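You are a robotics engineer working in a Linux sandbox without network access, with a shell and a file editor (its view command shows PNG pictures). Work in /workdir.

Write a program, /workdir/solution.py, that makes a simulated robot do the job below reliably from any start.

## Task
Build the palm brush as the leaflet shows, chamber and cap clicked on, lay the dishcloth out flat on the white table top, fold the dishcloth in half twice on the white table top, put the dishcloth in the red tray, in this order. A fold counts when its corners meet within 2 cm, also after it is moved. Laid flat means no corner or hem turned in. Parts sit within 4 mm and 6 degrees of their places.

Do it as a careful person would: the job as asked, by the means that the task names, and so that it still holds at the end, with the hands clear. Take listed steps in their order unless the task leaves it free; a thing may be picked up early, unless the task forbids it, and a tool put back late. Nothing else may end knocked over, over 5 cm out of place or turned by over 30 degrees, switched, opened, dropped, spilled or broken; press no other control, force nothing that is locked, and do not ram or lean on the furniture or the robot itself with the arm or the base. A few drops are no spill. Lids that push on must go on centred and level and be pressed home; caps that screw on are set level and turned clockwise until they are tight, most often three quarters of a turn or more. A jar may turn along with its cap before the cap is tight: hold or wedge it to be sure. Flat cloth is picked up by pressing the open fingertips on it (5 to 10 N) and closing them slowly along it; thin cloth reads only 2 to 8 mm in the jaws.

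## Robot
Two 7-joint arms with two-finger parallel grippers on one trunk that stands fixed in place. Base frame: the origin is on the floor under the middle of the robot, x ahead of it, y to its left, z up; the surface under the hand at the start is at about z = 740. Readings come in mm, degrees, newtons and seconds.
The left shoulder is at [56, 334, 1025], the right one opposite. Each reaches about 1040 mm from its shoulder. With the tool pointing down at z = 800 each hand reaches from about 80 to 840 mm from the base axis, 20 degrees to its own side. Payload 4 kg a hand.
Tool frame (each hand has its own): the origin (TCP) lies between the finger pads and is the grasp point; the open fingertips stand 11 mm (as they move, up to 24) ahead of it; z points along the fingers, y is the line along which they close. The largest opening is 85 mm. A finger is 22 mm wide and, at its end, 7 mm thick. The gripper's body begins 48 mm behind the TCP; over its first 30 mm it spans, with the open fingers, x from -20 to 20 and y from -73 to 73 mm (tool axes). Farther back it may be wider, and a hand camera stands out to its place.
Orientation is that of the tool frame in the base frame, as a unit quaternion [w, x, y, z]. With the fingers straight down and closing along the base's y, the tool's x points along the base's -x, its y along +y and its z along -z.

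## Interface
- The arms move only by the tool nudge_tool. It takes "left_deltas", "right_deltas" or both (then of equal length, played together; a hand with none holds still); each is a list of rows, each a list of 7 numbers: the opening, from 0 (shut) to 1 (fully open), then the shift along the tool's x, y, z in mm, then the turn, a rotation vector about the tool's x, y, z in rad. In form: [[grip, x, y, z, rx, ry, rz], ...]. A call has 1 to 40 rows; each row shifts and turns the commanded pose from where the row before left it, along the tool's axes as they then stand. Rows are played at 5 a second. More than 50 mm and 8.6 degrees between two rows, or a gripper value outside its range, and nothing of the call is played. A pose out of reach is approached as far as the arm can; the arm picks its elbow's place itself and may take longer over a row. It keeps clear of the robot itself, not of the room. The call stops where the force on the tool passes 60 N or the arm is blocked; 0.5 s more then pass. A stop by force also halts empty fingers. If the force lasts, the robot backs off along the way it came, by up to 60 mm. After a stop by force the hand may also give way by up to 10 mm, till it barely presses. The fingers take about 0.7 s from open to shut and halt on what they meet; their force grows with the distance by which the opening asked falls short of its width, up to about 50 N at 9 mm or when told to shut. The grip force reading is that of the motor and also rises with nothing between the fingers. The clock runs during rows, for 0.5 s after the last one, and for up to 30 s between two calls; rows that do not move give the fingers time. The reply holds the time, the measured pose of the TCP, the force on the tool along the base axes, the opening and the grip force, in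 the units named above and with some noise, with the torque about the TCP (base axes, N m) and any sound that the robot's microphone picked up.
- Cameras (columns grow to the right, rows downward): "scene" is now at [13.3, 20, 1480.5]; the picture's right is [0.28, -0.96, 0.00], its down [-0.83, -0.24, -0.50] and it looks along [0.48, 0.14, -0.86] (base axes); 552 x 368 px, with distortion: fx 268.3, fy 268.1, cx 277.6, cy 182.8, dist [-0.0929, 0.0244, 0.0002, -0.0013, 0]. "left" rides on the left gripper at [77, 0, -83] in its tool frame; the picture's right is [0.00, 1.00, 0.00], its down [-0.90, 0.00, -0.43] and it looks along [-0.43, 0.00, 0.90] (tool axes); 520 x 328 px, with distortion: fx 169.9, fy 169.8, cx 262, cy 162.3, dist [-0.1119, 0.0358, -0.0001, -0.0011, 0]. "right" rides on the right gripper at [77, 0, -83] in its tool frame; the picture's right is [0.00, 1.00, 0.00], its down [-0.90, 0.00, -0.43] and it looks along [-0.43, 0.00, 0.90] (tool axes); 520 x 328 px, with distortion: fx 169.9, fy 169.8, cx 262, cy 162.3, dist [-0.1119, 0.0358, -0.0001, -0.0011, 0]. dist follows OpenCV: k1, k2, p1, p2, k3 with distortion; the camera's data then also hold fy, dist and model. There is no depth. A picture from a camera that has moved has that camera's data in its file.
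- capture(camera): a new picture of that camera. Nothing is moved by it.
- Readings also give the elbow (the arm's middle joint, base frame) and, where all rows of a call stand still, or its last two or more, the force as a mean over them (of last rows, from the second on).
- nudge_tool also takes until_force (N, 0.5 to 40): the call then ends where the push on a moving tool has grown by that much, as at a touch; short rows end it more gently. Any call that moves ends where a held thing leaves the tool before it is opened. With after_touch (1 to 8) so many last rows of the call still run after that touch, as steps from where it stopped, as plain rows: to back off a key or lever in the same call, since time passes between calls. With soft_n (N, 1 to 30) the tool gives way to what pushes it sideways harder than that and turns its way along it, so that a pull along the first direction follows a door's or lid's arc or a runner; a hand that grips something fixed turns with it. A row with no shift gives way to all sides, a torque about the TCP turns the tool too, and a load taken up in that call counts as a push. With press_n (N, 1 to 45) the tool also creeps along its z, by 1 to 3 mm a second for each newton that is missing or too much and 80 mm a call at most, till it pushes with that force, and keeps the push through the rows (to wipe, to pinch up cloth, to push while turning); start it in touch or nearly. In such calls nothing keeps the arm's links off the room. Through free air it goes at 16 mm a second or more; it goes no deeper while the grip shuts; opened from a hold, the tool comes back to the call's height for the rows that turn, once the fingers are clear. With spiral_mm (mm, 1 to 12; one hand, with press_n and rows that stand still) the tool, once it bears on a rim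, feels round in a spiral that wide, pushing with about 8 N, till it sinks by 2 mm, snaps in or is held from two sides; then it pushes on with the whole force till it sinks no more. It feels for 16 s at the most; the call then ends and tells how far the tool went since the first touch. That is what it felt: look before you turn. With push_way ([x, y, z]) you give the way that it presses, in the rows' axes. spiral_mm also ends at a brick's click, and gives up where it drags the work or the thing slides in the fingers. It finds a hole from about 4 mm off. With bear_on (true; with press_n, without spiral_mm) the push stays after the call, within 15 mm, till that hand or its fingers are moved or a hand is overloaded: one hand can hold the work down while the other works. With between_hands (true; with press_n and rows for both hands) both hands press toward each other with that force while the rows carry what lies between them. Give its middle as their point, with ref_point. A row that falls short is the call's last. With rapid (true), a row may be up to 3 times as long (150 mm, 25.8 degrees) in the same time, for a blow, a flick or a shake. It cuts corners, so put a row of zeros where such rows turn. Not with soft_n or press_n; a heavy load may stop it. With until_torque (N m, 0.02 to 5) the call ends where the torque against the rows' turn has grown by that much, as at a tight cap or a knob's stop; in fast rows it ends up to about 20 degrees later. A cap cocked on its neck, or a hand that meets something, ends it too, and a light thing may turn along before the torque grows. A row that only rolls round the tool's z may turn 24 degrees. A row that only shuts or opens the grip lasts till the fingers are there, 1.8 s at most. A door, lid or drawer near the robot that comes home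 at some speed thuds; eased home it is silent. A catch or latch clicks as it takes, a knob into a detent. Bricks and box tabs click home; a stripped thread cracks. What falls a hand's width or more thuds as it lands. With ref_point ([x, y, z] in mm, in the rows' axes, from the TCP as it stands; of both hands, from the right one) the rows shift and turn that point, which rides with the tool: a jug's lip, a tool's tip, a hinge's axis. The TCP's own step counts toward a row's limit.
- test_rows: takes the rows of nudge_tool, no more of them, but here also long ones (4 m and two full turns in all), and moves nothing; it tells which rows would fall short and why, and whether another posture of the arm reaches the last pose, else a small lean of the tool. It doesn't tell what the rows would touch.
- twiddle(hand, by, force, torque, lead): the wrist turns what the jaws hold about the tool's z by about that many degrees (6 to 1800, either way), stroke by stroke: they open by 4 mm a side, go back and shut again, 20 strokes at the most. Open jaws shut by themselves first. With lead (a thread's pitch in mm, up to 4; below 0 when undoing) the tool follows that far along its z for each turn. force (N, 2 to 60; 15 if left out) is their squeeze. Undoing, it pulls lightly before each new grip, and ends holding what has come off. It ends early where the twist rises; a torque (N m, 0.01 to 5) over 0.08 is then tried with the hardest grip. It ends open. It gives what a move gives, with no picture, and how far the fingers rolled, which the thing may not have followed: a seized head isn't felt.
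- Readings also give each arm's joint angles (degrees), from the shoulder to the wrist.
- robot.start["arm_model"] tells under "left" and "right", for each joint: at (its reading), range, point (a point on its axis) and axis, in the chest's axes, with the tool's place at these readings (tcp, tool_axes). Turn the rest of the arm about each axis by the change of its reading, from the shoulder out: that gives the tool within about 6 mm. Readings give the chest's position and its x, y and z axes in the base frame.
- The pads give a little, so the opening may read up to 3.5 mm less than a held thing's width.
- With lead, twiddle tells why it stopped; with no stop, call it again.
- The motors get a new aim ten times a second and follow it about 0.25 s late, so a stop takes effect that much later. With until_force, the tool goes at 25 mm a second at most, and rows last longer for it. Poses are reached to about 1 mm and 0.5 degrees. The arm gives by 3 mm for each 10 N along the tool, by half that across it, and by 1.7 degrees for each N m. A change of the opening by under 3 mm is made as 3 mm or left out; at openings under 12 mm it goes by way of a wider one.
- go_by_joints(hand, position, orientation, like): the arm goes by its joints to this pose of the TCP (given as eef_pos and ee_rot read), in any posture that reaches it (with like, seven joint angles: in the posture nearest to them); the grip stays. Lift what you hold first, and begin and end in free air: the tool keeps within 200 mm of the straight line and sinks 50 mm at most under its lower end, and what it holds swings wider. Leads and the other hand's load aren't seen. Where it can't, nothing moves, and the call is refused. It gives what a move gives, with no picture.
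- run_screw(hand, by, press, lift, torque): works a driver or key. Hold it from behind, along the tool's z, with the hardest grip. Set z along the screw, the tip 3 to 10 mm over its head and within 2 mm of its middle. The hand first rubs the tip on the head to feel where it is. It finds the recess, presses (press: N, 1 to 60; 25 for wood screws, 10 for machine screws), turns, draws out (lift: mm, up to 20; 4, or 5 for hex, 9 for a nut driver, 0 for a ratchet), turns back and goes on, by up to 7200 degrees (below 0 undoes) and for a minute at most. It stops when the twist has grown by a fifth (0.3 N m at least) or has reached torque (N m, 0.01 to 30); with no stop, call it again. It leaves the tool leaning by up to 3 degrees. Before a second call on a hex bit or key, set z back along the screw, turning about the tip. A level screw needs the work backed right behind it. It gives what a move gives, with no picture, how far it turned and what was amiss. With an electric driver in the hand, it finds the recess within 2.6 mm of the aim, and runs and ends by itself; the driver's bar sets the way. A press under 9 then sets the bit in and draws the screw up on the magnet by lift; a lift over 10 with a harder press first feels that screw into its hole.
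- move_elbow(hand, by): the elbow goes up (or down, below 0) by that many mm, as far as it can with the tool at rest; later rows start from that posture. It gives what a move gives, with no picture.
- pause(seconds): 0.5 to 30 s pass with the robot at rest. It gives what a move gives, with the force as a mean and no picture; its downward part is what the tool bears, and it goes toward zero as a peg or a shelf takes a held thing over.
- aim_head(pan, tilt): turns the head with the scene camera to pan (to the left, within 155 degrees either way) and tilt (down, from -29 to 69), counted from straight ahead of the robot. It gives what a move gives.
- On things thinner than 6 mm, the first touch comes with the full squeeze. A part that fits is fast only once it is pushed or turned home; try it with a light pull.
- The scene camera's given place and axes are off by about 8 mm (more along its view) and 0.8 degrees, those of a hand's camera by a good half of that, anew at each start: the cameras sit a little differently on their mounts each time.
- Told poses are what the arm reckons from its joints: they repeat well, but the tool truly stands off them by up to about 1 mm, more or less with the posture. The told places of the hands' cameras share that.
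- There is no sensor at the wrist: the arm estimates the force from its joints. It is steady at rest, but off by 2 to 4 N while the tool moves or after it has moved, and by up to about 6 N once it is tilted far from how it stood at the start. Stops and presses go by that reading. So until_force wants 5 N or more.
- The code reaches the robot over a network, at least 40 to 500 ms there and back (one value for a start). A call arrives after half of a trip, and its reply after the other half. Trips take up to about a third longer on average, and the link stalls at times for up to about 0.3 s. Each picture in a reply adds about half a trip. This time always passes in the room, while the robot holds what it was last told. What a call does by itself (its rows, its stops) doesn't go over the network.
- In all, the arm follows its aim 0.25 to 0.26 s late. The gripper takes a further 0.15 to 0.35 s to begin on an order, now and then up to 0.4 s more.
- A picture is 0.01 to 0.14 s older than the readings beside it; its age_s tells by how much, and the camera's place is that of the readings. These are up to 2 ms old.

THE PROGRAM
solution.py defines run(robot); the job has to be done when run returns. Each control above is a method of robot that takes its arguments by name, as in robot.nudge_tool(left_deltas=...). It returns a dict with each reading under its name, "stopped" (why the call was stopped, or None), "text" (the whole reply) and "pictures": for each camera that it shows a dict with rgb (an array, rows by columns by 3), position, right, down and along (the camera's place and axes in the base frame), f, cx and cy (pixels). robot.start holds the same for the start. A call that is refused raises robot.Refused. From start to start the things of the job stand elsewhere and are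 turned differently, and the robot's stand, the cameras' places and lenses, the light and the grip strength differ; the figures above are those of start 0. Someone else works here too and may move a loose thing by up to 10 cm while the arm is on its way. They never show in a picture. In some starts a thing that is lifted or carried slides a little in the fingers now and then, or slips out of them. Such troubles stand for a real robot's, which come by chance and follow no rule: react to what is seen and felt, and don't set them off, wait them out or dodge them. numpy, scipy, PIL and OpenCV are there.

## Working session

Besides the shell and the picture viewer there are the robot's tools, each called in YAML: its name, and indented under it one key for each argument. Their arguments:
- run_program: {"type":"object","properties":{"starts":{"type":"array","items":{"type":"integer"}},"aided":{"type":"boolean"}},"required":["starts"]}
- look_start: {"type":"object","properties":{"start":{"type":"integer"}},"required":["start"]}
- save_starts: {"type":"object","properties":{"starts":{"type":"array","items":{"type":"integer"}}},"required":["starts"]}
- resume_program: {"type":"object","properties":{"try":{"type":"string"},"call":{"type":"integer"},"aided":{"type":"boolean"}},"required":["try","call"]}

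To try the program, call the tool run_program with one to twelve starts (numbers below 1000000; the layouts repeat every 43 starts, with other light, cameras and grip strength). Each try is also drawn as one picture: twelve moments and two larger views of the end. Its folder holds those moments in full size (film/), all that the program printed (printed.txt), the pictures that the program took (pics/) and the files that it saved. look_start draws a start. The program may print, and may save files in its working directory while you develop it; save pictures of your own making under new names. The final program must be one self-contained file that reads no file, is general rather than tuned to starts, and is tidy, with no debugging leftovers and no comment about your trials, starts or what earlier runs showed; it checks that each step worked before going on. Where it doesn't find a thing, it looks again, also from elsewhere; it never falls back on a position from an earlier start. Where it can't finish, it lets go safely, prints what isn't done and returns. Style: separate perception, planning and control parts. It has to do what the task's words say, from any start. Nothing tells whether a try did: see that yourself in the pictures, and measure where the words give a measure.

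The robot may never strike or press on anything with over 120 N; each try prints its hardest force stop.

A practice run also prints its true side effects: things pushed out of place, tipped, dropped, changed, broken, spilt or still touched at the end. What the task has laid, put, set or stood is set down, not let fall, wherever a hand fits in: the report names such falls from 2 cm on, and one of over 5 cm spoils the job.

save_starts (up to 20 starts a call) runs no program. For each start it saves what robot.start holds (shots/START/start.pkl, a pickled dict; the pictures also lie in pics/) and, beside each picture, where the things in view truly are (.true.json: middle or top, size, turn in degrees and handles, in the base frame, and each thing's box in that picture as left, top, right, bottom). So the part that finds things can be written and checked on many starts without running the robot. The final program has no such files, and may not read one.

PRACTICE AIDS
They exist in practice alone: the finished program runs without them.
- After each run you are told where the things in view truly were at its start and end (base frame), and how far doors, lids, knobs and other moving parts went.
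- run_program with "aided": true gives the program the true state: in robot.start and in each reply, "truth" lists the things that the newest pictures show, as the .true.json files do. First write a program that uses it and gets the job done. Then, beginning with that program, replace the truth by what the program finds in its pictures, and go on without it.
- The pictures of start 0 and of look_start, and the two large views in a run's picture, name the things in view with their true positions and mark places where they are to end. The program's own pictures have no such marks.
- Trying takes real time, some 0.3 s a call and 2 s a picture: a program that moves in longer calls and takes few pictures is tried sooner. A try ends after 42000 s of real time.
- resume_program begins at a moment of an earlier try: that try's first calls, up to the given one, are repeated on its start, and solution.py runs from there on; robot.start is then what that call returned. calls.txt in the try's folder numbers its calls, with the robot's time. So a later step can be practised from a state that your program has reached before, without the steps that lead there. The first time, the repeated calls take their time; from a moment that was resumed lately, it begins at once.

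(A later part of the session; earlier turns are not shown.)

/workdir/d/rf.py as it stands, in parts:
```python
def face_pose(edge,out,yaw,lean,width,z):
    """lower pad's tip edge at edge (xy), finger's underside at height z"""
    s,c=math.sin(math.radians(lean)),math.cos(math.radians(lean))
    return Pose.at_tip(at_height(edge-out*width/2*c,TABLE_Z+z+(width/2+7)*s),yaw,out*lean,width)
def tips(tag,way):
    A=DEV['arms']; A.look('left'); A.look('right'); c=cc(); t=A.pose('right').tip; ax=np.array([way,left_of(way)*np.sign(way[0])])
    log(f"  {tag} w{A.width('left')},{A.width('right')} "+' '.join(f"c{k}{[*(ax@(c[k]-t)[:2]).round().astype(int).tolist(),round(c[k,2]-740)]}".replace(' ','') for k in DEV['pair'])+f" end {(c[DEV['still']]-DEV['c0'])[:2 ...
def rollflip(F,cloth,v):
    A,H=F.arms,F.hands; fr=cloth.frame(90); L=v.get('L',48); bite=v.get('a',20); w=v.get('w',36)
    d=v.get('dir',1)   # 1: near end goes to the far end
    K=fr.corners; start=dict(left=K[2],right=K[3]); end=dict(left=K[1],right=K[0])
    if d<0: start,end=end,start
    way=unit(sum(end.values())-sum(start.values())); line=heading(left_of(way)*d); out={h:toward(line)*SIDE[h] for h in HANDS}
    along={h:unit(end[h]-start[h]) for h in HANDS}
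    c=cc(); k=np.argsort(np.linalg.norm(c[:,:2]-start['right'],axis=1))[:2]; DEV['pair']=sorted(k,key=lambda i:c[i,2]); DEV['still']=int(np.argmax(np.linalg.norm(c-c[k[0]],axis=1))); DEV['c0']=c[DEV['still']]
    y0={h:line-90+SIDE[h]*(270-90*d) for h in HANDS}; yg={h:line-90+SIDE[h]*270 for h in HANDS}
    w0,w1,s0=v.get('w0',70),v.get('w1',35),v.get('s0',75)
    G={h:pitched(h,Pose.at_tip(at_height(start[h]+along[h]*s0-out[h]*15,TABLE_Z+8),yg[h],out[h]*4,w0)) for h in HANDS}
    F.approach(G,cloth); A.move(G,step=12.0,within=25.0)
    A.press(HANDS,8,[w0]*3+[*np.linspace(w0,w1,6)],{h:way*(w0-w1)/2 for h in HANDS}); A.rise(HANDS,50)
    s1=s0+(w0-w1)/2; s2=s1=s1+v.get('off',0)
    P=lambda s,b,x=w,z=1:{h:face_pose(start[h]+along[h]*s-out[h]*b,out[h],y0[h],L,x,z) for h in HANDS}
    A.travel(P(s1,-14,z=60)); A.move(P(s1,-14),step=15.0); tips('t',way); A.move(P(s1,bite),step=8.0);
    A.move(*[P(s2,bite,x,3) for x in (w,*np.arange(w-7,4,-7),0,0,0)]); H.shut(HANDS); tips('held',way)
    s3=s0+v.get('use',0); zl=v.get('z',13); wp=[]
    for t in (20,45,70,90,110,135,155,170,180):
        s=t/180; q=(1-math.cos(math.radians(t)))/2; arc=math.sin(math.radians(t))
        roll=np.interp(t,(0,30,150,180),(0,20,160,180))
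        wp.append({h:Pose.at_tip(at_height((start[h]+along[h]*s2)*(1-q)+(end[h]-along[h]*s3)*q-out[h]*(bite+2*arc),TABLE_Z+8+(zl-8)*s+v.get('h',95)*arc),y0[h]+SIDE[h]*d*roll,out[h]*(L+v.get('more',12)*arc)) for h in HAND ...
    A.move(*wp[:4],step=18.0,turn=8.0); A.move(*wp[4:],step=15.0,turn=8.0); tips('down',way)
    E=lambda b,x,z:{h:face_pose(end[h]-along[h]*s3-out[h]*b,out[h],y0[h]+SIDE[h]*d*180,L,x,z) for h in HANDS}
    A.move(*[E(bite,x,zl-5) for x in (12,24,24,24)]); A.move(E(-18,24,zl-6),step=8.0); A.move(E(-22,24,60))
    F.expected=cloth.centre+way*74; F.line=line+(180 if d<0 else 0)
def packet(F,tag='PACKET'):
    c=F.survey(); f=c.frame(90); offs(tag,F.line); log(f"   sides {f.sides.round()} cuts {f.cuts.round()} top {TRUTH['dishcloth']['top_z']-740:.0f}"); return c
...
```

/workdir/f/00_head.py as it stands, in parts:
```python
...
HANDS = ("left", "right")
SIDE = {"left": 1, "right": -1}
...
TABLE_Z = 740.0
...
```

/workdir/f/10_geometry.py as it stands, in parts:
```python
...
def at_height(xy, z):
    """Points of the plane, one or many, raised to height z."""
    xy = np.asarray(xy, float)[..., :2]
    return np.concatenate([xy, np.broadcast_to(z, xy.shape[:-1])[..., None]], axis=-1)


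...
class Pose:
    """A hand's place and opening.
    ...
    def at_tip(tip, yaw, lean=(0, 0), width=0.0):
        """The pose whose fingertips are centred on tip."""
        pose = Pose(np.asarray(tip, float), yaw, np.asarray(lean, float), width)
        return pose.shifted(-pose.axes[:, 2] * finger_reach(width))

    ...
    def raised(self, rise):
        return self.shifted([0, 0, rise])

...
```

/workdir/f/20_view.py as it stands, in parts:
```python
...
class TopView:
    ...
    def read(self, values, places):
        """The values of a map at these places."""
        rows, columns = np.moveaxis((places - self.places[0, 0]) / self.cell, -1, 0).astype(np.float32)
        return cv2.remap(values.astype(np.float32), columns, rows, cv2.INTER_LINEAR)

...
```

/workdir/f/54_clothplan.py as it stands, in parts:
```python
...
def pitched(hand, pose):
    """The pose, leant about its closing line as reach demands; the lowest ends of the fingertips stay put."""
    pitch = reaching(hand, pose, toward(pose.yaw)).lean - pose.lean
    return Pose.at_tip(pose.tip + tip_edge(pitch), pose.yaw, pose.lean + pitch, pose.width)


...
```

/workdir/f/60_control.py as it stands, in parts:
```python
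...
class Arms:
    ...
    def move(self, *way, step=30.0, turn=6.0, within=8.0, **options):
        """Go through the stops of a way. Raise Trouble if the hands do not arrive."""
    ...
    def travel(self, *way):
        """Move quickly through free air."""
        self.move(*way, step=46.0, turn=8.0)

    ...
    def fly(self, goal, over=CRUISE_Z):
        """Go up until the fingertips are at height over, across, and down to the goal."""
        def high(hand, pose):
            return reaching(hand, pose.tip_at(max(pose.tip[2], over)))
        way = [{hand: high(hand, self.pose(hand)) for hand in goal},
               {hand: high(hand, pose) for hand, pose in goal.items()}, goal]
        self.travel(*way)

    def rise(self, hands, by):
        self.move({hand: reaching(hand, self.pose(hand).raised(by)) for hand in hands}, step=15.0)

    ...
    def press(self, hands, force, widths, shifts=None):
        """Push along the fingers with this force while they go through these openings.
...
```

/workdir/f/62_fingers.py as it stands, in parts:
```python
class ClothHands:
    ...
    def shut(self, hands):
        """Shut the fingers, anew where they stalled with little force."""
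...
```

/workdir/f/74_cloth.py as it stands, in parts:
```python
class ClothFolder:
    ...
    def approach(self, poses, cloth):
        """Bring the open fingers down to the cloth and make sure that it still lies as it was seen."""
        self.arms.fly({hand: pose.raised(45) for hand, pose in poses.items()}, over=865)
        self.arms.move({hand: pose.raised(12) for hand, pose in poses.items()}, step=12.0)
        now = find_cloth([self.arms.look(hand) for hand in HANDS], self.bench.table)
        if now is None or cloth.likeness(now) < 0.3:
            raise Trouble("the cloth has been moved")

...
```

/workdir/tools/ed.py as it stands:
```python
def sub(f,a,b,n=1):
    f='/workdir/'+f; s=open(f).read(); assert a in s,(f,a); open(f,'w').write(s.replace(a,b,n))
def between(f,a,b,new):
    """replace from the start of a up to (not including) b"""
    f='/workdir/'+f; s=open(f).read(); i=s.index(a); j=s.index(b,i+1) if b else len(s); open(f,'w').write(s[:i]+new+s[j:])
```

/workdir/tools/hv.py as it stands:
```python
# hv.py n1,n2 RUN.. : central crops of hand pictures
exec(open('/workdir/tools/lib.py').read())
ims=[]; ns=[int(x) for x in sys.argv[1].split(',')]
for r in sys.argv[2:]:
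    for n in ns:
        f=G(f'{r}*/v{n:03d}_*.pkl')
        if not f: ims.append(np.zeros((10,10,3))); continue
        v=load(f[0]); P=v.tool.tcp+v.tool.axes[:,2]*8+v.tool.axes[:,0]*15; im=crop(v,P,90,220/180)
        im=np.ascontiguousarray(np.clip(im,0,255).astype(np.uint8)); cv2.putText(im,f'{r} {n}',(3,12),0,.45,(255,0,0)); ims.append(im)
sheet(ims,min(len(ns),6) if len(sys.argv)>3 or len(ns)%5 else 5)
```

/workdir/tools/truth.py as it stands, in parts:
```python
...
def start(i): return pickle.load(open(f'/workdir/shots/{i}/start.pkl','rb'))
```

resume_program:
  try: "096_start59"
  call: 184
  aided: true

```text
start 59: the program ran to its end; ended at 428 s after 30 calls; force stops 0; side effects: none; picture: runs/103_start59/film.png
truly, at the start (base frame, mm): drip dish middle [572.0, 68.0, 756.0], turned -90.0 degrees; drain grid middle [644.0, 156.0, 748.0], turned 85.0 degrees; bristle head middle [679.0, 0.0, 758.0], turned 30.0 degrees; soap chamber middle [669.0, 235.0, 759.0], turned 22.0 degrees; push cap middle [504.0, -42.0, 750.0], turned -47.0 degrees; dishcloth middle [583.0, -245.0, 760.0], its own corners [[555.0, -192.0, 741.0], [529.0, -290.0, 741.0], [643.0, -318.0, 741.0], [662.0, -128.0, 741.0]], 34% lying open; white table top top [610.0, 200.0, 740.0], turned 90.0 degrees; set tray top [364.0, 125.0, 744.0], turned -86.0 degrees; sandal soap middle [455.0, 365.0, 749.0], turned -81.0 degrees; rose soap middle [370.0, 365.0, 749.0], turned -95.0 degrees; sampler box right back ear middle [511.0, 464.0, 741.0], turned to 0.0 degrees (shut 90.0, open 0.0); red tray middle [364.0, 125.0, 754.0], turned -86.0 degrees; sampler box right side middle [422.0, 464.0, 741.0], turned to -0.0 degrees (shut 90.0, open 0.0);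 sampler box right lid wing middle [598.0, 475.0, 741.0], turned to 0.0 degrees (shut 90.0, open 0.0); sampler box right front ear middle [332.0, 464.0, 741.0], turned to -0.0 degrees (shut 90.0, open 0.0); sampler box back wall middle [511.0, 570.0, 741.0], turned to -0.0 degrees (shut 90.0, open 0.0)
truly, at the end (base frame, mm): drip dish middle [571.0, 69.0, 756.0], turned -90.0 degrees; bristle head middle [573.0, 68.0, 782.0], turned -51.0 degrees; soap chamber middle [573.0, 68.0, 812.0], turned 18.0 degrees; push cap middle [573.0, 68.0, 835.0], turned -33.0 degrees; dishcloth middle [351.0, -230.0, 747.0], its own corners [[390.0, -219.0, 753.0], [308.0, -308.0, 741.0], [309.0, -307.0, 748.0], [262.0, -300.0, 741.0]], 27% lying open; set tray top [364.0, 125.0, 744.0], turned -86.0 degrees; red tray middle [364.0, 125.0, 754.0], turned -86.0 degrees; sweeper cover middle [580.0, -630.0, 757.0], turned -90.0 degrees
truly, parts that move: sampler box right back ear turns from 90 (shut) to 0 (open) degrees: 0 at the start, 0 to 0 on the way, 0 at the end; sampler box right side turns from 90 (shut) to 0 (open) degrees: -0 at the start, -0 to -0 on the way, -0 at the end; sampler box right lid wing turns from 90 (shut) to 0 (open) degrees: 0 at the start, 0 to 0 on the way, 0 at the end; sampler box right front ear turns from 90 (shut) to 0 (open) degrees: -0 at the start, -0 to -0 on the way, -0 at the end; sampler box back wall turns from 90 (shut) to 0 (open) degrees: -0 at the start, -0 to -0 on the way, -0 at the end
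```

```bash
cd /workdir && tools/lg 102; tools/lg 103; python tools/hv.py 6,7,8,9,10,11 102 103
```

```text
== 102_start59
379 c1 v1 {'s0': 45, 'w0': 60, 'w1': 26, 'off': -4}
381 c4 v3 STRIP gaps [-6, -4, 2] [0, 0, -9] at [ 429. -226.]
404 c15 v7   t w36.1,36.8 c1[-42,1,1] c2[-44,0,4] end [-1.  3.]
410 c20 v9   held w2.1,2.3 c1[-35,-21,1] c2[-32,-23,7] end [-2.  5.]
418 c24 v11   down w1.6,2.3 c1[-107,114,1] c2[46,-13,24] end [-3.  4.]
432 c30 v13   PACKET spread 220 c1(0,0,z1) c0(156,-132,z2) c2(158,-153,z4) c3(150,-137,z4)
432 c30 v13    sides [139. 139. 142. 165.] cuts [ 3.  2.  4. 15.] top 31
== 103_start59
379 c1 v1 {'s0': 36, 'w0': 52, 'w1': 18, 'off': -4, 'dir': -1}
381 c4 v3 STRIP gaps [-6, -4, 2] [0, 0, -9] at [ 429. -226.]
402 c15 v7   t w36.3,36.1 c0[-62,7,5] c3[-47,10,3] end [ 9. -2.]
408 c20 v9   held w2.1,1.6 c0[-57,-16,8] c3[-47,-14,13] end [12.  1.]
416 c24 v11   down w2.1,1.6 c0[-83,65,12] c3[50,-6,19] end [15.  3.]
427 c30 v13   PACKET spread 152 c1(0,0,z1) c3(45,-12,z1) c2(-1,-1,z8) c0(-90,-81,z13)
427 c30 v13    sides [148. 147. 115. 164.] cuts [12.  3.  4.  2.] top 42
```

View /workdir/v/a.png

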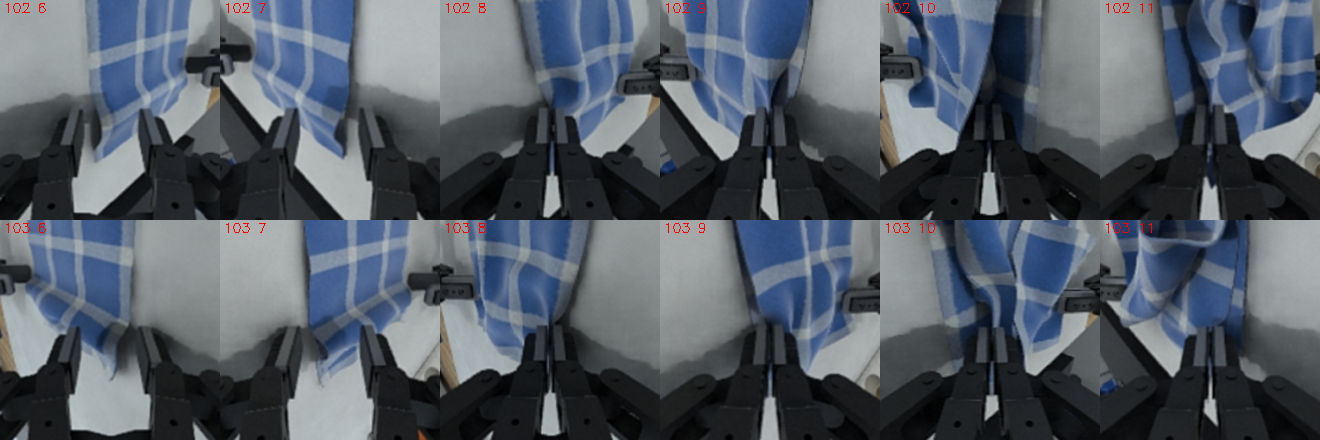

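```bash
cd /workdir
python - <<'E'
import sys; sys.path.insert(0,'tools')
from ed import *
f='d/rf.py'
s=open(f).read()
a=s.index("    w0,w1,s0=v.get"); b=s.index("def packet")
s=s[:a]+'''    w0,w1,s0=v.get('w0',70),v.get('w1',35),v.get('s0',75); R='right'; Lf='left'
    P=lambda s,b,x=w,z=1:{R:face_pose(start[R]+along[R]*s-out[R]*b,out[R],y0[R],L,x,z)}
    def gather(h,inset,lean):
        G={h:pitched(h,Pose.at_tip(at_height(start[R]+along[R]*s0-out[R]*inset,TABLE_Z+8+0.2*lean),yg[h],out[h]*lean,w0))}
        A.fly({h:G[h].raised(40)},over=865); A.move(G,step=12.0,within=25.0); A.press([h],8,[w0]*3+[*np.linspace(w0,w1,6)],{h:way*(w0-w1)/2})
    sl=v.get('sl',30); bl=v.get('bl',28)
    def sweep():
        S=Pose.at_tip(at_height(start[Lf]+along[Lf]*sl-out[Lf]*(bl-21),TABLE_Z+10),y0[Lf],out[Lf]*3,42); S=pitched(Lf,S)
        A.fly({Lf:S.raised(40)},over=800); A.move({Lf:S},step=12.0,within=25.0); A.press([Lf],8,[42]*3+[*np.linspace(42,5,10)],{Lf:-out[Lf]*18.5}); H.shut([Lf])
        A.move({Lf:face_pose(start[Lf]+along[Lf]*sl-out[Lf]*bl,out[Lf],y0[Lf],L,0,3)},step=10.0)
    s1=s0+(w0-w1)/2
    if v['k']=='g':
        gather(Lf,v.get('ins',50),v.get('ll',25)); A.fly(P(s1,-14,z=60),over=830); A.move(P(s1,-14),step=15.0); tips('t',way); A.move(P(s1,bite),step=8.0); s2=s1; s3=s0
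    else:
        sweep(); gather(R,15,4); A.rise([R],50); A.travel(P(s1,-14,z=60)); A.move(P(s1,-14),step=15.0); tips('t',way)
        s2=v.get('s2',30); s3=s2-4; A.move(P(s1,v.get('b0',10)),P(s2,v.get('b0',10)),P(s2,bite),step=8.0)
    A.move(*[P(s2,bite,x,3) for x in (w,*np.arange(w-7,4,-7),0,0,0)]); H.shut([R]); tips('held',way)
    if v['k']=='g':
        A.rise([Lf],45); s2=s0+4; A.move(P(s2,bite,0,3),step=6.0); sweep(); tips('both',way)
    zl=v.get('z',13); wp=[]; S2={Lf:sl,R:s2}; S3={Lf:sl-3,R:s3+v.get('use',0)}; B={Lf:bl,R:bite}
    for t in (20,45,70,90,110,135,155,170,180):
        s=t/180; q=(1-math.cos(math.radians(t)))/2; arc=math.sin(math.radians(t))
        roll=np.interp(t,(0,30,150,180),(0,20,160,180))
        wp.append({h:Pose.at_tip(at_height((start[h]+along[h]*S2[h])*(1-q)+(end[h]-along[h]*S3[h])*q-out[h]*(B[h]+2*arc),TABLE_Z+8+(zl-8)*s+v.get('h',90)*arc),y0[h]+SIDE[h]*d*roll,out[h]*(L+v.get('more',12)*arc)) for h in HANDS})
    A.move(*wp,step=15.0,turn=8.0); tips('down',way)
    E=lambda b,x,z:{h:face_pose(end[h]-along[h]*S3[h]-out[h]*(B[h]-b),out[h],y0[h]+SIDE[h]*d*180,L,x,z) for h in HANDS}
    A.move(*[E(0,x,zl-5) for x in (12,24,24,24)]); A.move(E(42,24,zl-6),step=8.0); A.move(E(46,24,60))
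    F.expected=cloth.centre+way*74; F.line=line+(180 if d<0 else 0)
'''+s[b:]
open(f,'w').write(s)
E
cat > d/v.py <<'E'
SRC='096'; BASE=104
VAR=[dict(k='g',s0=38,w0=60,w1=26),dict(k='m'),dict()]
E
./mk cloth full fv rf v
```

```text
(no output)
```

resume_program:
  try: "096_start59"
  call: 184
  aided: true

```text
start 59: the program ran to its end; ended at 446 s after 34 calls; force stops 0; side effects: none; picture: runs/104_start59/film.png
truly, at the start (base frame, mm): drip dish middle [572.0, 68.0, 756.0], turned -90.0 degrees; drain grid middle [644.0, 156.0, 748.0], turned 85.0 degrees; bristle head middle [679.0, 0.0, 758.0], turned 30.0 degrees; soap chamber middle [669.0, 235.0, 759.0], turned 22.0 degrees; push cap middle [504.0, -42.0, 750.0], turned -47.0 degrees; dishcloth middle [583.0, -245.0, 760.0], its own corners [[555.0, -192.0, 741.0], [529.0, -290.0, 741.0], [643.0, -318.0, 741.0], [662.0, -128.0, 741.0]], 34% lying open; white table top top [610.0, 200.0, 740.0], turned 90.0 degrees; set tray top [364.0, 125.0, 744.0], turned -86.0 degrees; sandal soap middle [455.0, 365.0, 749.0], turned -81.0 degrees; rose soap middle [370.0, 365.0, 749.0], turned -95.0 degrees; sampler box right back ear middle [511.0, 464.0, 741.0], turned to 0.0 degrees (shut 90.0, open 0.0); red tray middle [364.0, 125.0, 754.0], turned -86.0 degrees; sampler box right side middle [422.0, 464.0, 741.0], turned to -0.0 degrees (shut 90.0, open 0.0); sampler box right lid wing middle [598.0, 475.0, 741.0], turned to 0.0 degrees (shut 90.0, open 0.0); sampler box right front ear middle [332.0, 464.0, 741.0], turned to -0.0 degrees (shut 90.0, open 0.0); sampler box back wall middle [511.0, 570.0, 741.0], turned to -0.0 degrees (shut 90.0, open 0.0)
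truly, at the end (base frame, mm): drip dish middle [571.0, 69.0, 756.0], turned -90.0 degrees; bristle head middle [573.0, 68.0, 782.0], turned -51.0 degrees; soap chamber middle [573.0, 68.0, 812.0], turned 18.0 degrees; push cap middle [573.0, 68.0, 835.0], turned -33.0 degrees; dishcloth middle [469.0, -244.0, 747.0], its own corners [[568.0, -290.0, 745.0], [347.0, -341.0, 741.0], [587.0, -273.0, 751.0], [563.0, -295.0, 747.0]], 35% lying open; white table top top [610.0, 200.0, 740.0], turned 90.0 degrees; set tray top [364.0, 125.0, 744.0], turned -86.0 degrees; red tray middle [364.0, 125.0, 754.0], turned -86.0 degrees; sweeper cover middle [580.0, -630.0, 757.0], turned -90.0 degrees; dust pan middle [705.0, -630.0, 756.0], turned -90.0 degrees; brush leaflet middle [871.0, 61.0, 873.0], turned -88.0 degrees; dust pan middle [775.0, -630.0, 756.0], turned -90.0 degrees
truly, parts that move: sampler box right back ear turns from 90 (shut) to 0 (open) degrees: 0 at the start, 0 to 0 on the way, 0 at the end; sampler box right side turns from 90 (shut) to 0 (open) degrees: -0 at the start, -0 to -0 on the way, -0 at the end; sampler box right lid wing turns from 90 (shut) to 0 (open) degrees: 0 at the start, 0 to 0 on the way, 0 at the end; sampler box right front ear turns from 90 (shut) to 0 (open) degrees: -0 at the start, -0 to -0 on the way, -0 at the end; sampler box back wall turns from 90 (shut) to 0 (open) degrees: -0 at the start, -0 to -0 on the way, -0 at the end
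```

resume_program:
  try: "096_start59"
  call: 184
  aided: true

```text
start 59: the program ran to its end; ended at 444 s after 32 calls; force stops 0; side effects: none; picture: runs/105_start59/film.png
truly, at the start (base frame, mm): drip dish middle [572.0, 68.0, 756.0], turned -90.0 degrees; drain grid middle [644.0, 156.0, 748.0], turned 85.0 degrees; bristle head middle [679.0, 0.0, 758.0], turned 30.0 degrees; soap chamber middle [669.0, 235.0, 759.0], turned 22.0 degrees; push cap middle [504.0, -42.0, 750.0], turned -47.0 degrees; dishcloth middle [583.0, -245.0, 760.0], its own corners [[555.0, -192.0, 741.0], [529.0, -290.0, 741.0], [643.0, -318.0, 741.0], [662.0, -128.0, 741.0]], 34% lying open; white table top top [610.0, 200.0, 740.0], turned 90.0 degrees; set tray top [364.0, 125.0, 744.0], turned -86.0 degrees; sandal soap middle [455.0, 365.0, 749.0], turned -81.0 degrees; rose soap middle [370.0, 365.0, 749.0], turned -95.0 degrees; sampler box right back ear middle [511.0, 464.0, 741.0], turned to 0.0 degrees (shut 90.0, open 0.0); red tray middle [364.0, 125.0, 754.0], turned -86.0 degrees; sampler box right side middle [422.0, 464.0, 741.0], turned to -0.0 degrees (shut 90.0, open 0.0); sampler box right lid wing middle [598.0, 475.0, 741.0], turned to 0.0 degrees (shut 90.0, open 0.0); sampler box right front ear middle [332.0, 464.0, 741.0], turned to -0.0 degrees (shut 90.0, open 0.0); sampler box back wall middle [511.0, 570.0, 741.0], turned to -0.0 degrees (shut 90.0, open 0.0)
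truly, at the end (base frame, mm): drip dish middle [571.0, 69.0, 756.0], turned -90.0 degrees; bristle head middle [573.0, 68.0, 782.0], turned -51.0 degrees; soap chamber middle [573.0, 68.0, 812.0], turned 18.0 degrees; push cap middle [573.0, 68.0, 835.0], turned -33.0 degrees; dishcloth middle [497.0, -236.0, 748.0], its own corners [[513.0, -337.0, 745.0], [457.0, -155.0, 754.0], [593.0, -265.0, 741.0], [506.0, -338.0, 748.0]], 28% lying open; white table top top [610.0, 200.0, 740.0], turned 90.0 degrees; set tray top [364.0, 125.0, 744.0], turned -86.0 degrees; red tray middle [364.0, 125.0, 754.0], turned -86.0 degrees; sweeper cover middle [580.0, -630.0, 757.0], turned -90.0 degrees; dust pan middle [705.0, -630.0, 756.0], turned -90.0 degrees; brush leaflet middle [871.0, 61.0, 873.0], turned -88.0 degrees; dust pan middle [775.0, -630.0, 756.0], turned -90.0 degrees
truly, parts that move: sampler box right back ear turns from 90 (shut) to 0 (open) degrees: 0 at the start, 0 to 0 on the way, 0 at the end; sampler box right side turns from 90 (shut) to 0 (open) degrees: -0 at the start, -0 to -0 on the way, -0 at the end; sampler box right lid wing turns from 90 (shut) to 0 (open) degrees: 0 at the start, 0 to 0 on the way, 0 at the end; sampler box right front ear turns from 90 (shut) to 0 (open) degrees: -0 at the start, -0 to -0 on the way, -0 at the end; sampler box back wall turns from 90 (shut) to 0 (open) degrees: -0 at the start, -0 to -0 on the way, -0 at the end
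```

```bash
cd /workdir && tools/lg 104; tools/lg 105; python tools/hv.py 4,5,7,8,9,11 104 105
```

```text
== 104_start59
379 c1 v1 {'k': 'g', 's0': 38, 'w0': 60, 'w1': 26}
381 c4 v3 STRIP gaps [-6, -4, 2] [0, 0, -9] at [ 429. -226.]
399 c11 v5   t w24.4,36.3 c1[-36,10,1] c2[-40,10,1] end [-3.  0.]
405 c16 v7   held w24.4,2.3 c1[-32,-10,2] c2[-33,-15,4] end [-6. -4.]
423 c25 v9   both w0.0,2.3 c1[-33,-5,2] c2[-33,-14,2] end [-16. -10.]
430 c28 v11   down w0.0,2.3 c1[-194,-59,1] c2[38,4,21] end [-16. -10.]
445 c34 v13   PACKET spread 250 c1(0,0,z1) c0(225,30,z5) c3(219,25,z7) c2(245,45,z11)
445 c34 v13    sides [147. 129. 175. 245.] cuts [21.  8.  1.  3.] top 34
== 105_start59
379 c1 v1 {'k': 'm'}
381 c4 v3 STRIP gaps [-6, -4, 2] [0, 0, -9] at [ 429. -226.]
413 c18 v5   t w2.3,36.8 c1[-78,5,1] c2[-73,4,8] end [-5.  6.]
421 c23 v7   held w2.3,2.3 c1[-66,25,1] c2[-63,15,13] end [-66. -56.]
428 c26 v9   down w2.3,2.3 c1[-84,118,10] c2[38,-8,1] end [-72. -57.]
443 c32 v11   PACKET spread 191 c2(0,0,z1) c0(-86,-64,z5) c3(-94,-64,z8) c1(-125,122,z14)
443 c32 v11    sides [136. 142. 171. 101.] cuts [ 2.  4. 11. 14.] top 29
```

View /workdir/v/a.png

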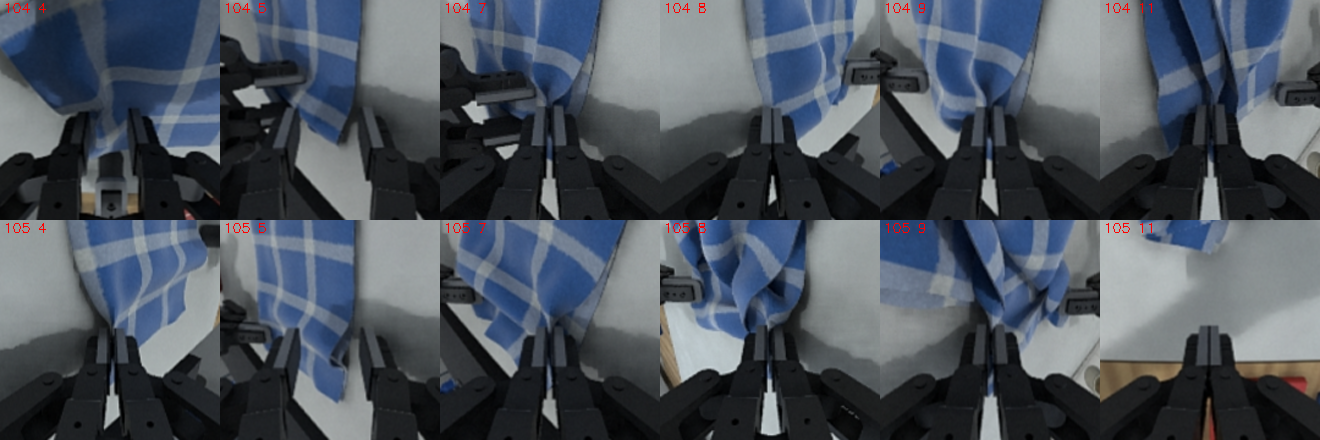

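```bash
cd /workdir
python - <<'E'
f='d/rf.py'
s=open(f).read()
a=s.index("    w0,w1,s0=v.get"); b=s.index("def packet")
s=s[:a]+'''    w0,w1,s0=v.get('w0',70),v.get('w1',35),v.get('s0',74)
    G={h:pitched(h,Pose.at_tip(at_height(start[h]+along[h]*s0-out[h]*15,TABLE_Z+8),yg[h],out[h]*4,w0)) for h in HANDS}
    F.approach(G,cloth); A.move(G,step=12.0,within=25.0)
    A.press(HANDS,8,[w0]*3+[*np.linspace(w0,w1,6)],{h:way*(w0-w1)/2 for h in HANDS}); A.rise(HANDS,50)
    s1=s0+(w0-w1)/2-2
    P=lambda b,x=w,z=1:{h:face_pose(start[h]+along[h]*s1-out[h]*b,out[h],y0[h],L,x,z) for h in HANDS}
    A.travel(P(-14,z=60)); A.move(P(-14),step=15.0); tips('t',way); A.move(P(bite),step=8.0)
    A.move(*[P(bite,x,6) for x in (w,*np.arange(w-7,4,-7),0,0,0)]); H.shut(HANDS); tips('held',way)
    s3=s0+v.get('use',0); zl=v.get('z',13); X=v.get('xroll',30); back=v.get('back',0)
    def at(q,z,roll,lean=L,fwd=0):
        return {h:Pose.at_tip(at_height((start[h]+along[h]*s1)*(1-q)+(end[h]-along[h]*s3)*q+along[h]*fwd-out[h]*(bite+1),TABLE_Z+z),y0[h]+SIDE[h]*d*roll,out[h]*lean) for h in HANDS}
    A.move(at(0.05,35,20),at(0.2,62,55,L+8),at(0.45,76,100,L+12),at(0.72,68,150,L+8),at(0.92,48,180+X*0.6,fwd=back*0.7),at(1,v.get('zb',30),180+X,fwd=back),step=15.0,turn=8.0); tips('over',way)
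    A.move(at(1,zl+3,180+X*0.6,fwd=back*0.2),at(1,zl,180),step=8.0,turn=6.0); tips('down',way)
    E=lambda b,x,z:{h:face_pose(end[h]-along[h]*s3-out[h]*b,out[h],y0[h]+SIDE[h]*d*180,L,x,z) for h in HANDS}
    A.move(*[E(bite,x,zl-5) for x in (12,24,24,24)]); A.move(E(-18,24,zl-6),step=8.0); A.move(E(-22,24,60))
    F.expected=cloth.centre+way*74; F.line=line+(180 if d<0 else 0)
'''+s[b:]
open(f,'w').write(s)
E
cat > d/v.py <<'E'
SRC='096'; BASE=106
VAR=[dict(xroll=30,back=8),dict(xroll=0,back=20,zb=40,dir=-1),dict()]
E
./mk cloth full fv rf v
```

```text
(no output)
```

resume_program:
  try: "096_start59"
  call: 184
  aided: true

```text
start 59: the program ran to its end; ended at 439 s after 33 calls; force stops 0; side effects: none; picture: runs/106_start59/film.png
truly, at the start (base frame, mm): drip dish middle [572.0, 68.0, 756.0], turned -90.0 degrees; drain grid middle [644.0, 156.0, 748.0], turned 85.0 degrees; bristle head middle [679.0, 0.0, 758.0], turned 30.0 degrees; soap chamber middle [669.0, 235.0, 759.0], turned 22.0 degrees; push cap middle [504.0, -42.0, 750.0], turned -47.0 degrees; dishcloth middle [583.0, -245.0, 760.0], its own corners [[555.0, -192.0, 741.0], [529.0, -290.0, 741.0], [643.0, -318.0, 741.0], [662.0, -128.0, 741.0]], 34% lying open; white table top top [610.0, 200.0, 740.0], turned 90.0 degrees; set tray top [364.0, 125.0, 744.0], turned -86.0 degrees; sandal soap middle [455.0, 365.0, 749.0], turned -81.0 degrees; rose soap middle [370.0, 365.0, 749.0], turned -95.0 degrees; sampler box right back ear middle [511.0, 464.0, 741.0], turned to 0.0 degrees (shut 90.0, open 0.0); red tray middle [364.0, 125.0, 754.0], turned -86.0 degrees; sampler box right side middle [422.0, 464.0, 741.0], turned to -0.0 degrees (shut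 90.0, open 0.0); sampler box right lid wing middle [598.0, 475.0, 741.0], turned to 0.0 degrees (shut 90.0, open 0.0); sampler box right front ear middle [332.0, 464.0, 741.0], turned to -0.0 degrees (shut 90.0, open 0.0); sampler box back wall middle [511.0, 570.0, 741.0], turned to -0.0 degrees (shut 90.0, open 0.0)
truly, at the end (base frame, mm): drip dish middle [571.0, 69.0, 756.0], turned -90.0 degrees; bristle head middle [573.0, 68.0, 782.0], turned -51.0 degrees; soap chamber middle [573.0, 68.0, 812.0], turned 18.0 degrees; push cap middle [573.0, 68.0, 835.0], turned -33.0 degrees; dishcloth middle [498.0, -214.0, 748.0], its own corners [[582.0, -278.0, 745.0], [400.0, -194.0, 741.0], [486.0, -278.0, 763.0], [576.0, -281.0, 748.0]], 27% lying open; white table top top [610.0, 200.0, 740.0], turned 90.0 degrees; set tray top [364.0, 125.0, 744.0], turned -86.0 degrees; red tray middle [364.0, 125.0, 754.0], turned -86.0 degrees; sweeper cover middle [580.0, -630.0, 757.0], turned -90.0 degrees; dust pan middle [705.0, -630.0, 756.0], turned -90.0 degrees; brush leaflet middle [871.0, 61.0, 873.0], turned -88.0 degrees; dust pan middle [775.0, -630.0, 756.0], turned -90.0 degrees
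truly, parts that move: sampler box right back ear turns from 90 (shut) to 0 (open) degrees: 0 at the start, 0 to 0 on the way, 0 at the end; sampler box right side turns from 90 (shut) to 0 (open) degrees: -0 at the start, -0 to -0 on the way, -0 at the end; sampler box right lid wing turns from 90 (shut) to 0 (open) degrees: 0 at the start, 0 to 0 on the way, 0 at the end; sampler box right front ear turns from 90 (shut) to 0 (open) degrees: -0 at the start, -0 to -0 on the way, -0 at the end; sampler box back wall turns from 90 (shut) to 0 (open) degrees: -0 at the start, -0 to -0 on the way, -0 at the end; sampler box front wall turns from 90 (shut) to 0 (open) degrees: -0 at the start, -0 to -0 on the way, -0 at the end; sampler box left side turns from 90 (shut) to 0 (open) degrees: -0 at the start, -0 to -0 on the way, -0 at the end; sampler box wall top turns from 90 (shut) to 0 (open) degrees: -0 at the start, -0 to -0 on the way, -0 at the end
```

resume_program:
  try: "096_start59"
  call: 184
  aided: true

```text
start 59: the program ran to its end; ended at 434 s after 35 calls; force stops 0; side effects: none; picture: runs/107_start59/film.png
truly, at the start (base frame, mm): drip dish middle [572.0, 68.0, 756.0], turned -90.0 degrees; drain grid middle [644.0, 156.0, 748.0], turned 85.0 degrees; bristle head middle [679.0, 0.0, 758.0], turned 30.0 degrees; soap chamber middle [669.0, 235.0, 759.0], turned 22.0 degrees; push cap middle [504.0, -42.0, 750.0], turned -47.0 degrees; dishcloth middle [583.0, -245.0, 760.0], its own corners [[555.0, -192.0, 741.0], [529.0, -290.0, 741.0], [643.0, -318.0, 741.0], [662.0, -128.0, 741.0]], 34% lying open; white table top top [610.0, 200.0, 740.0], turned 90.0 degrees; set tray top [364.0, 125.0, 744.0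], turned -86.0 degrees; sandal soap middle [455.0, 365.0, 749.0], turned -81.0 degrees; rose soap middle [370.0, 365.0, 749.0], turned -95.0 degrees; sampler box right back ear middle [511.0, 464.0, 741.0], turned to 0.0 degrees (shut 90.0, open 0.0); red tray middle [364.0, 125.0, 754.0], turned -86.0 degrees; sampler box right side middle [422.0, 464.0, 741.0], turned to -0.0 degrees (shut 90.0, open 0.0); sampler box right lid wing middle [598.0, 475.0, 741.0], turned to 0.0 degrees (shut 90.0, open 0.0); sampler box right front ear middle [332.0, 464.0, 741.0], turned to -0.0 degrees (shut 90.0, open 0.0); sampler box back wall middle [511.0, 570.0, 741.0], turned to -0.0 degrees (shut 90.0, open 0.0)
truly, at the end (base frame, mm): drip dish middle [571.0, 69.0, 756.0], turned -90.0 degrees; bristle head middle [573.0, 68.0, 782.0], turned -51.0 degrees; soap chamber middle [573.0, 68.0, 812.0], turned 18.0 degrees; push cap middle [573.0, 68.0, 835.0], turned -33.0 degrees; dishcloth middle [355.0, -238.0, 749.0], its own corners [[384.0, -288.0, 776.0], [300.0, -313.0, 741.0], [298.0, -311.0, 750.0], [332.0, -252.0, 761.0]], 24% lying open; set tray top [364.0, 125.0, 744.0], turned -86.0 degrees; red tray middle [364.0, 125.0, 754.0], turned -86.0 degrees; sweeper cover middle [580.0, -630.0, 757.0], turned -90.0 degrees
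truly, parts that move: sampler box right back ear turns from 90 (shut) to 0 (open) degrees: 0 at the start, 0 to 0 on the way, 0 at the end; sampler box right side turns from 90 (shut) to 0 (open) degrees: -0 at the start, -0 to -0 on the way, -0 at the end; sampler box right lid wing turns from 90 (shut) to 0 (open) degrees: 0 at the start, 0 to 0 on the way, 0 at the end; sampler box right front ear turns from 90 (shut) to 0 (open) degrees: -0 at the start, -0 to -0 on the way, -0 at the end; sampler box back wall turns from 90 (shut) to 0 (open) degrees: -0 at the start, -0 to -0 on the way, -0 at the end
```

```bash
cd /workdir && ls runs | tail -3; tools/lg 106; tools/lg 107; python tools/hv.py 7,9,10,11,12,13 106 107
```

```text
105_start59
106_start59
107_start59
== 106_start59
379 c1 v1 {'xroll': 30, 'back': 8}
381 c4 v3 STRIP gaps [-6, -4, 2] [0, 0, -9] at [ 429. -226.]
404 c16 v7   t w36.3,36.8 c1[-66,5,1] c2[-65,5,10] end [0. 0.]
414 c23 v9   held w2.3,2.1 c1[-67,-12,1] c2[-75,-8,13] end [0. 2.]
422 c26 v11   over w2.1,1.6 c1[-87,85,7] c2[-9,7,61] end [-5.  1.]
425 c29 v13   down w2.1,1.6 c1[-96,82,1] c2[-21,6,35] end [-2.  2.]
438 c33 v13   ! ['left hand out of reach, approached as far as the arm can: row 36 (row 36: joint 7 at its end (1 is at the shoulder); short by 1.0 mm and 4.0 degrees)']
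438 c33 v13 trouble a move ended early (out of reach)
== 107_start59
379 c1 v1 {'xroll': 0, 'back': 20, 'zb': 40, 'dir': -1}
381 c4 v3 STRIP gaps [-6, -4, 2] [0, 0, -9] at [ 429. -226.]
403 c16 v7   t w37.3,36.1 c0[-80,4,5] c3[-75,3,8] end [ 5. -1.]
413 c23 v9   held w2.3,2.3 c0[-79,-17,13] c3[-72,-17,13] end [ 6. -3.]
420 c26 v11   over w2.3,2.3 c0[-28,-3,61] c3[20,44,49] end [ 5. -5.]
423 c29 v13   down w2.3,2.3 c0[-24,-3,39] c3[18,43,23] end [ 8. -4.]
433 c35 v15   PACKET spread 94 c1(0,0,z1) c2(2,-2,z10) c3(-38,-58,z21) c0(-86,-17,z36)
433 c35 v15    sides [142. 130. 134. 124.] cuts [3. 5. 2. 4.] top 48
```

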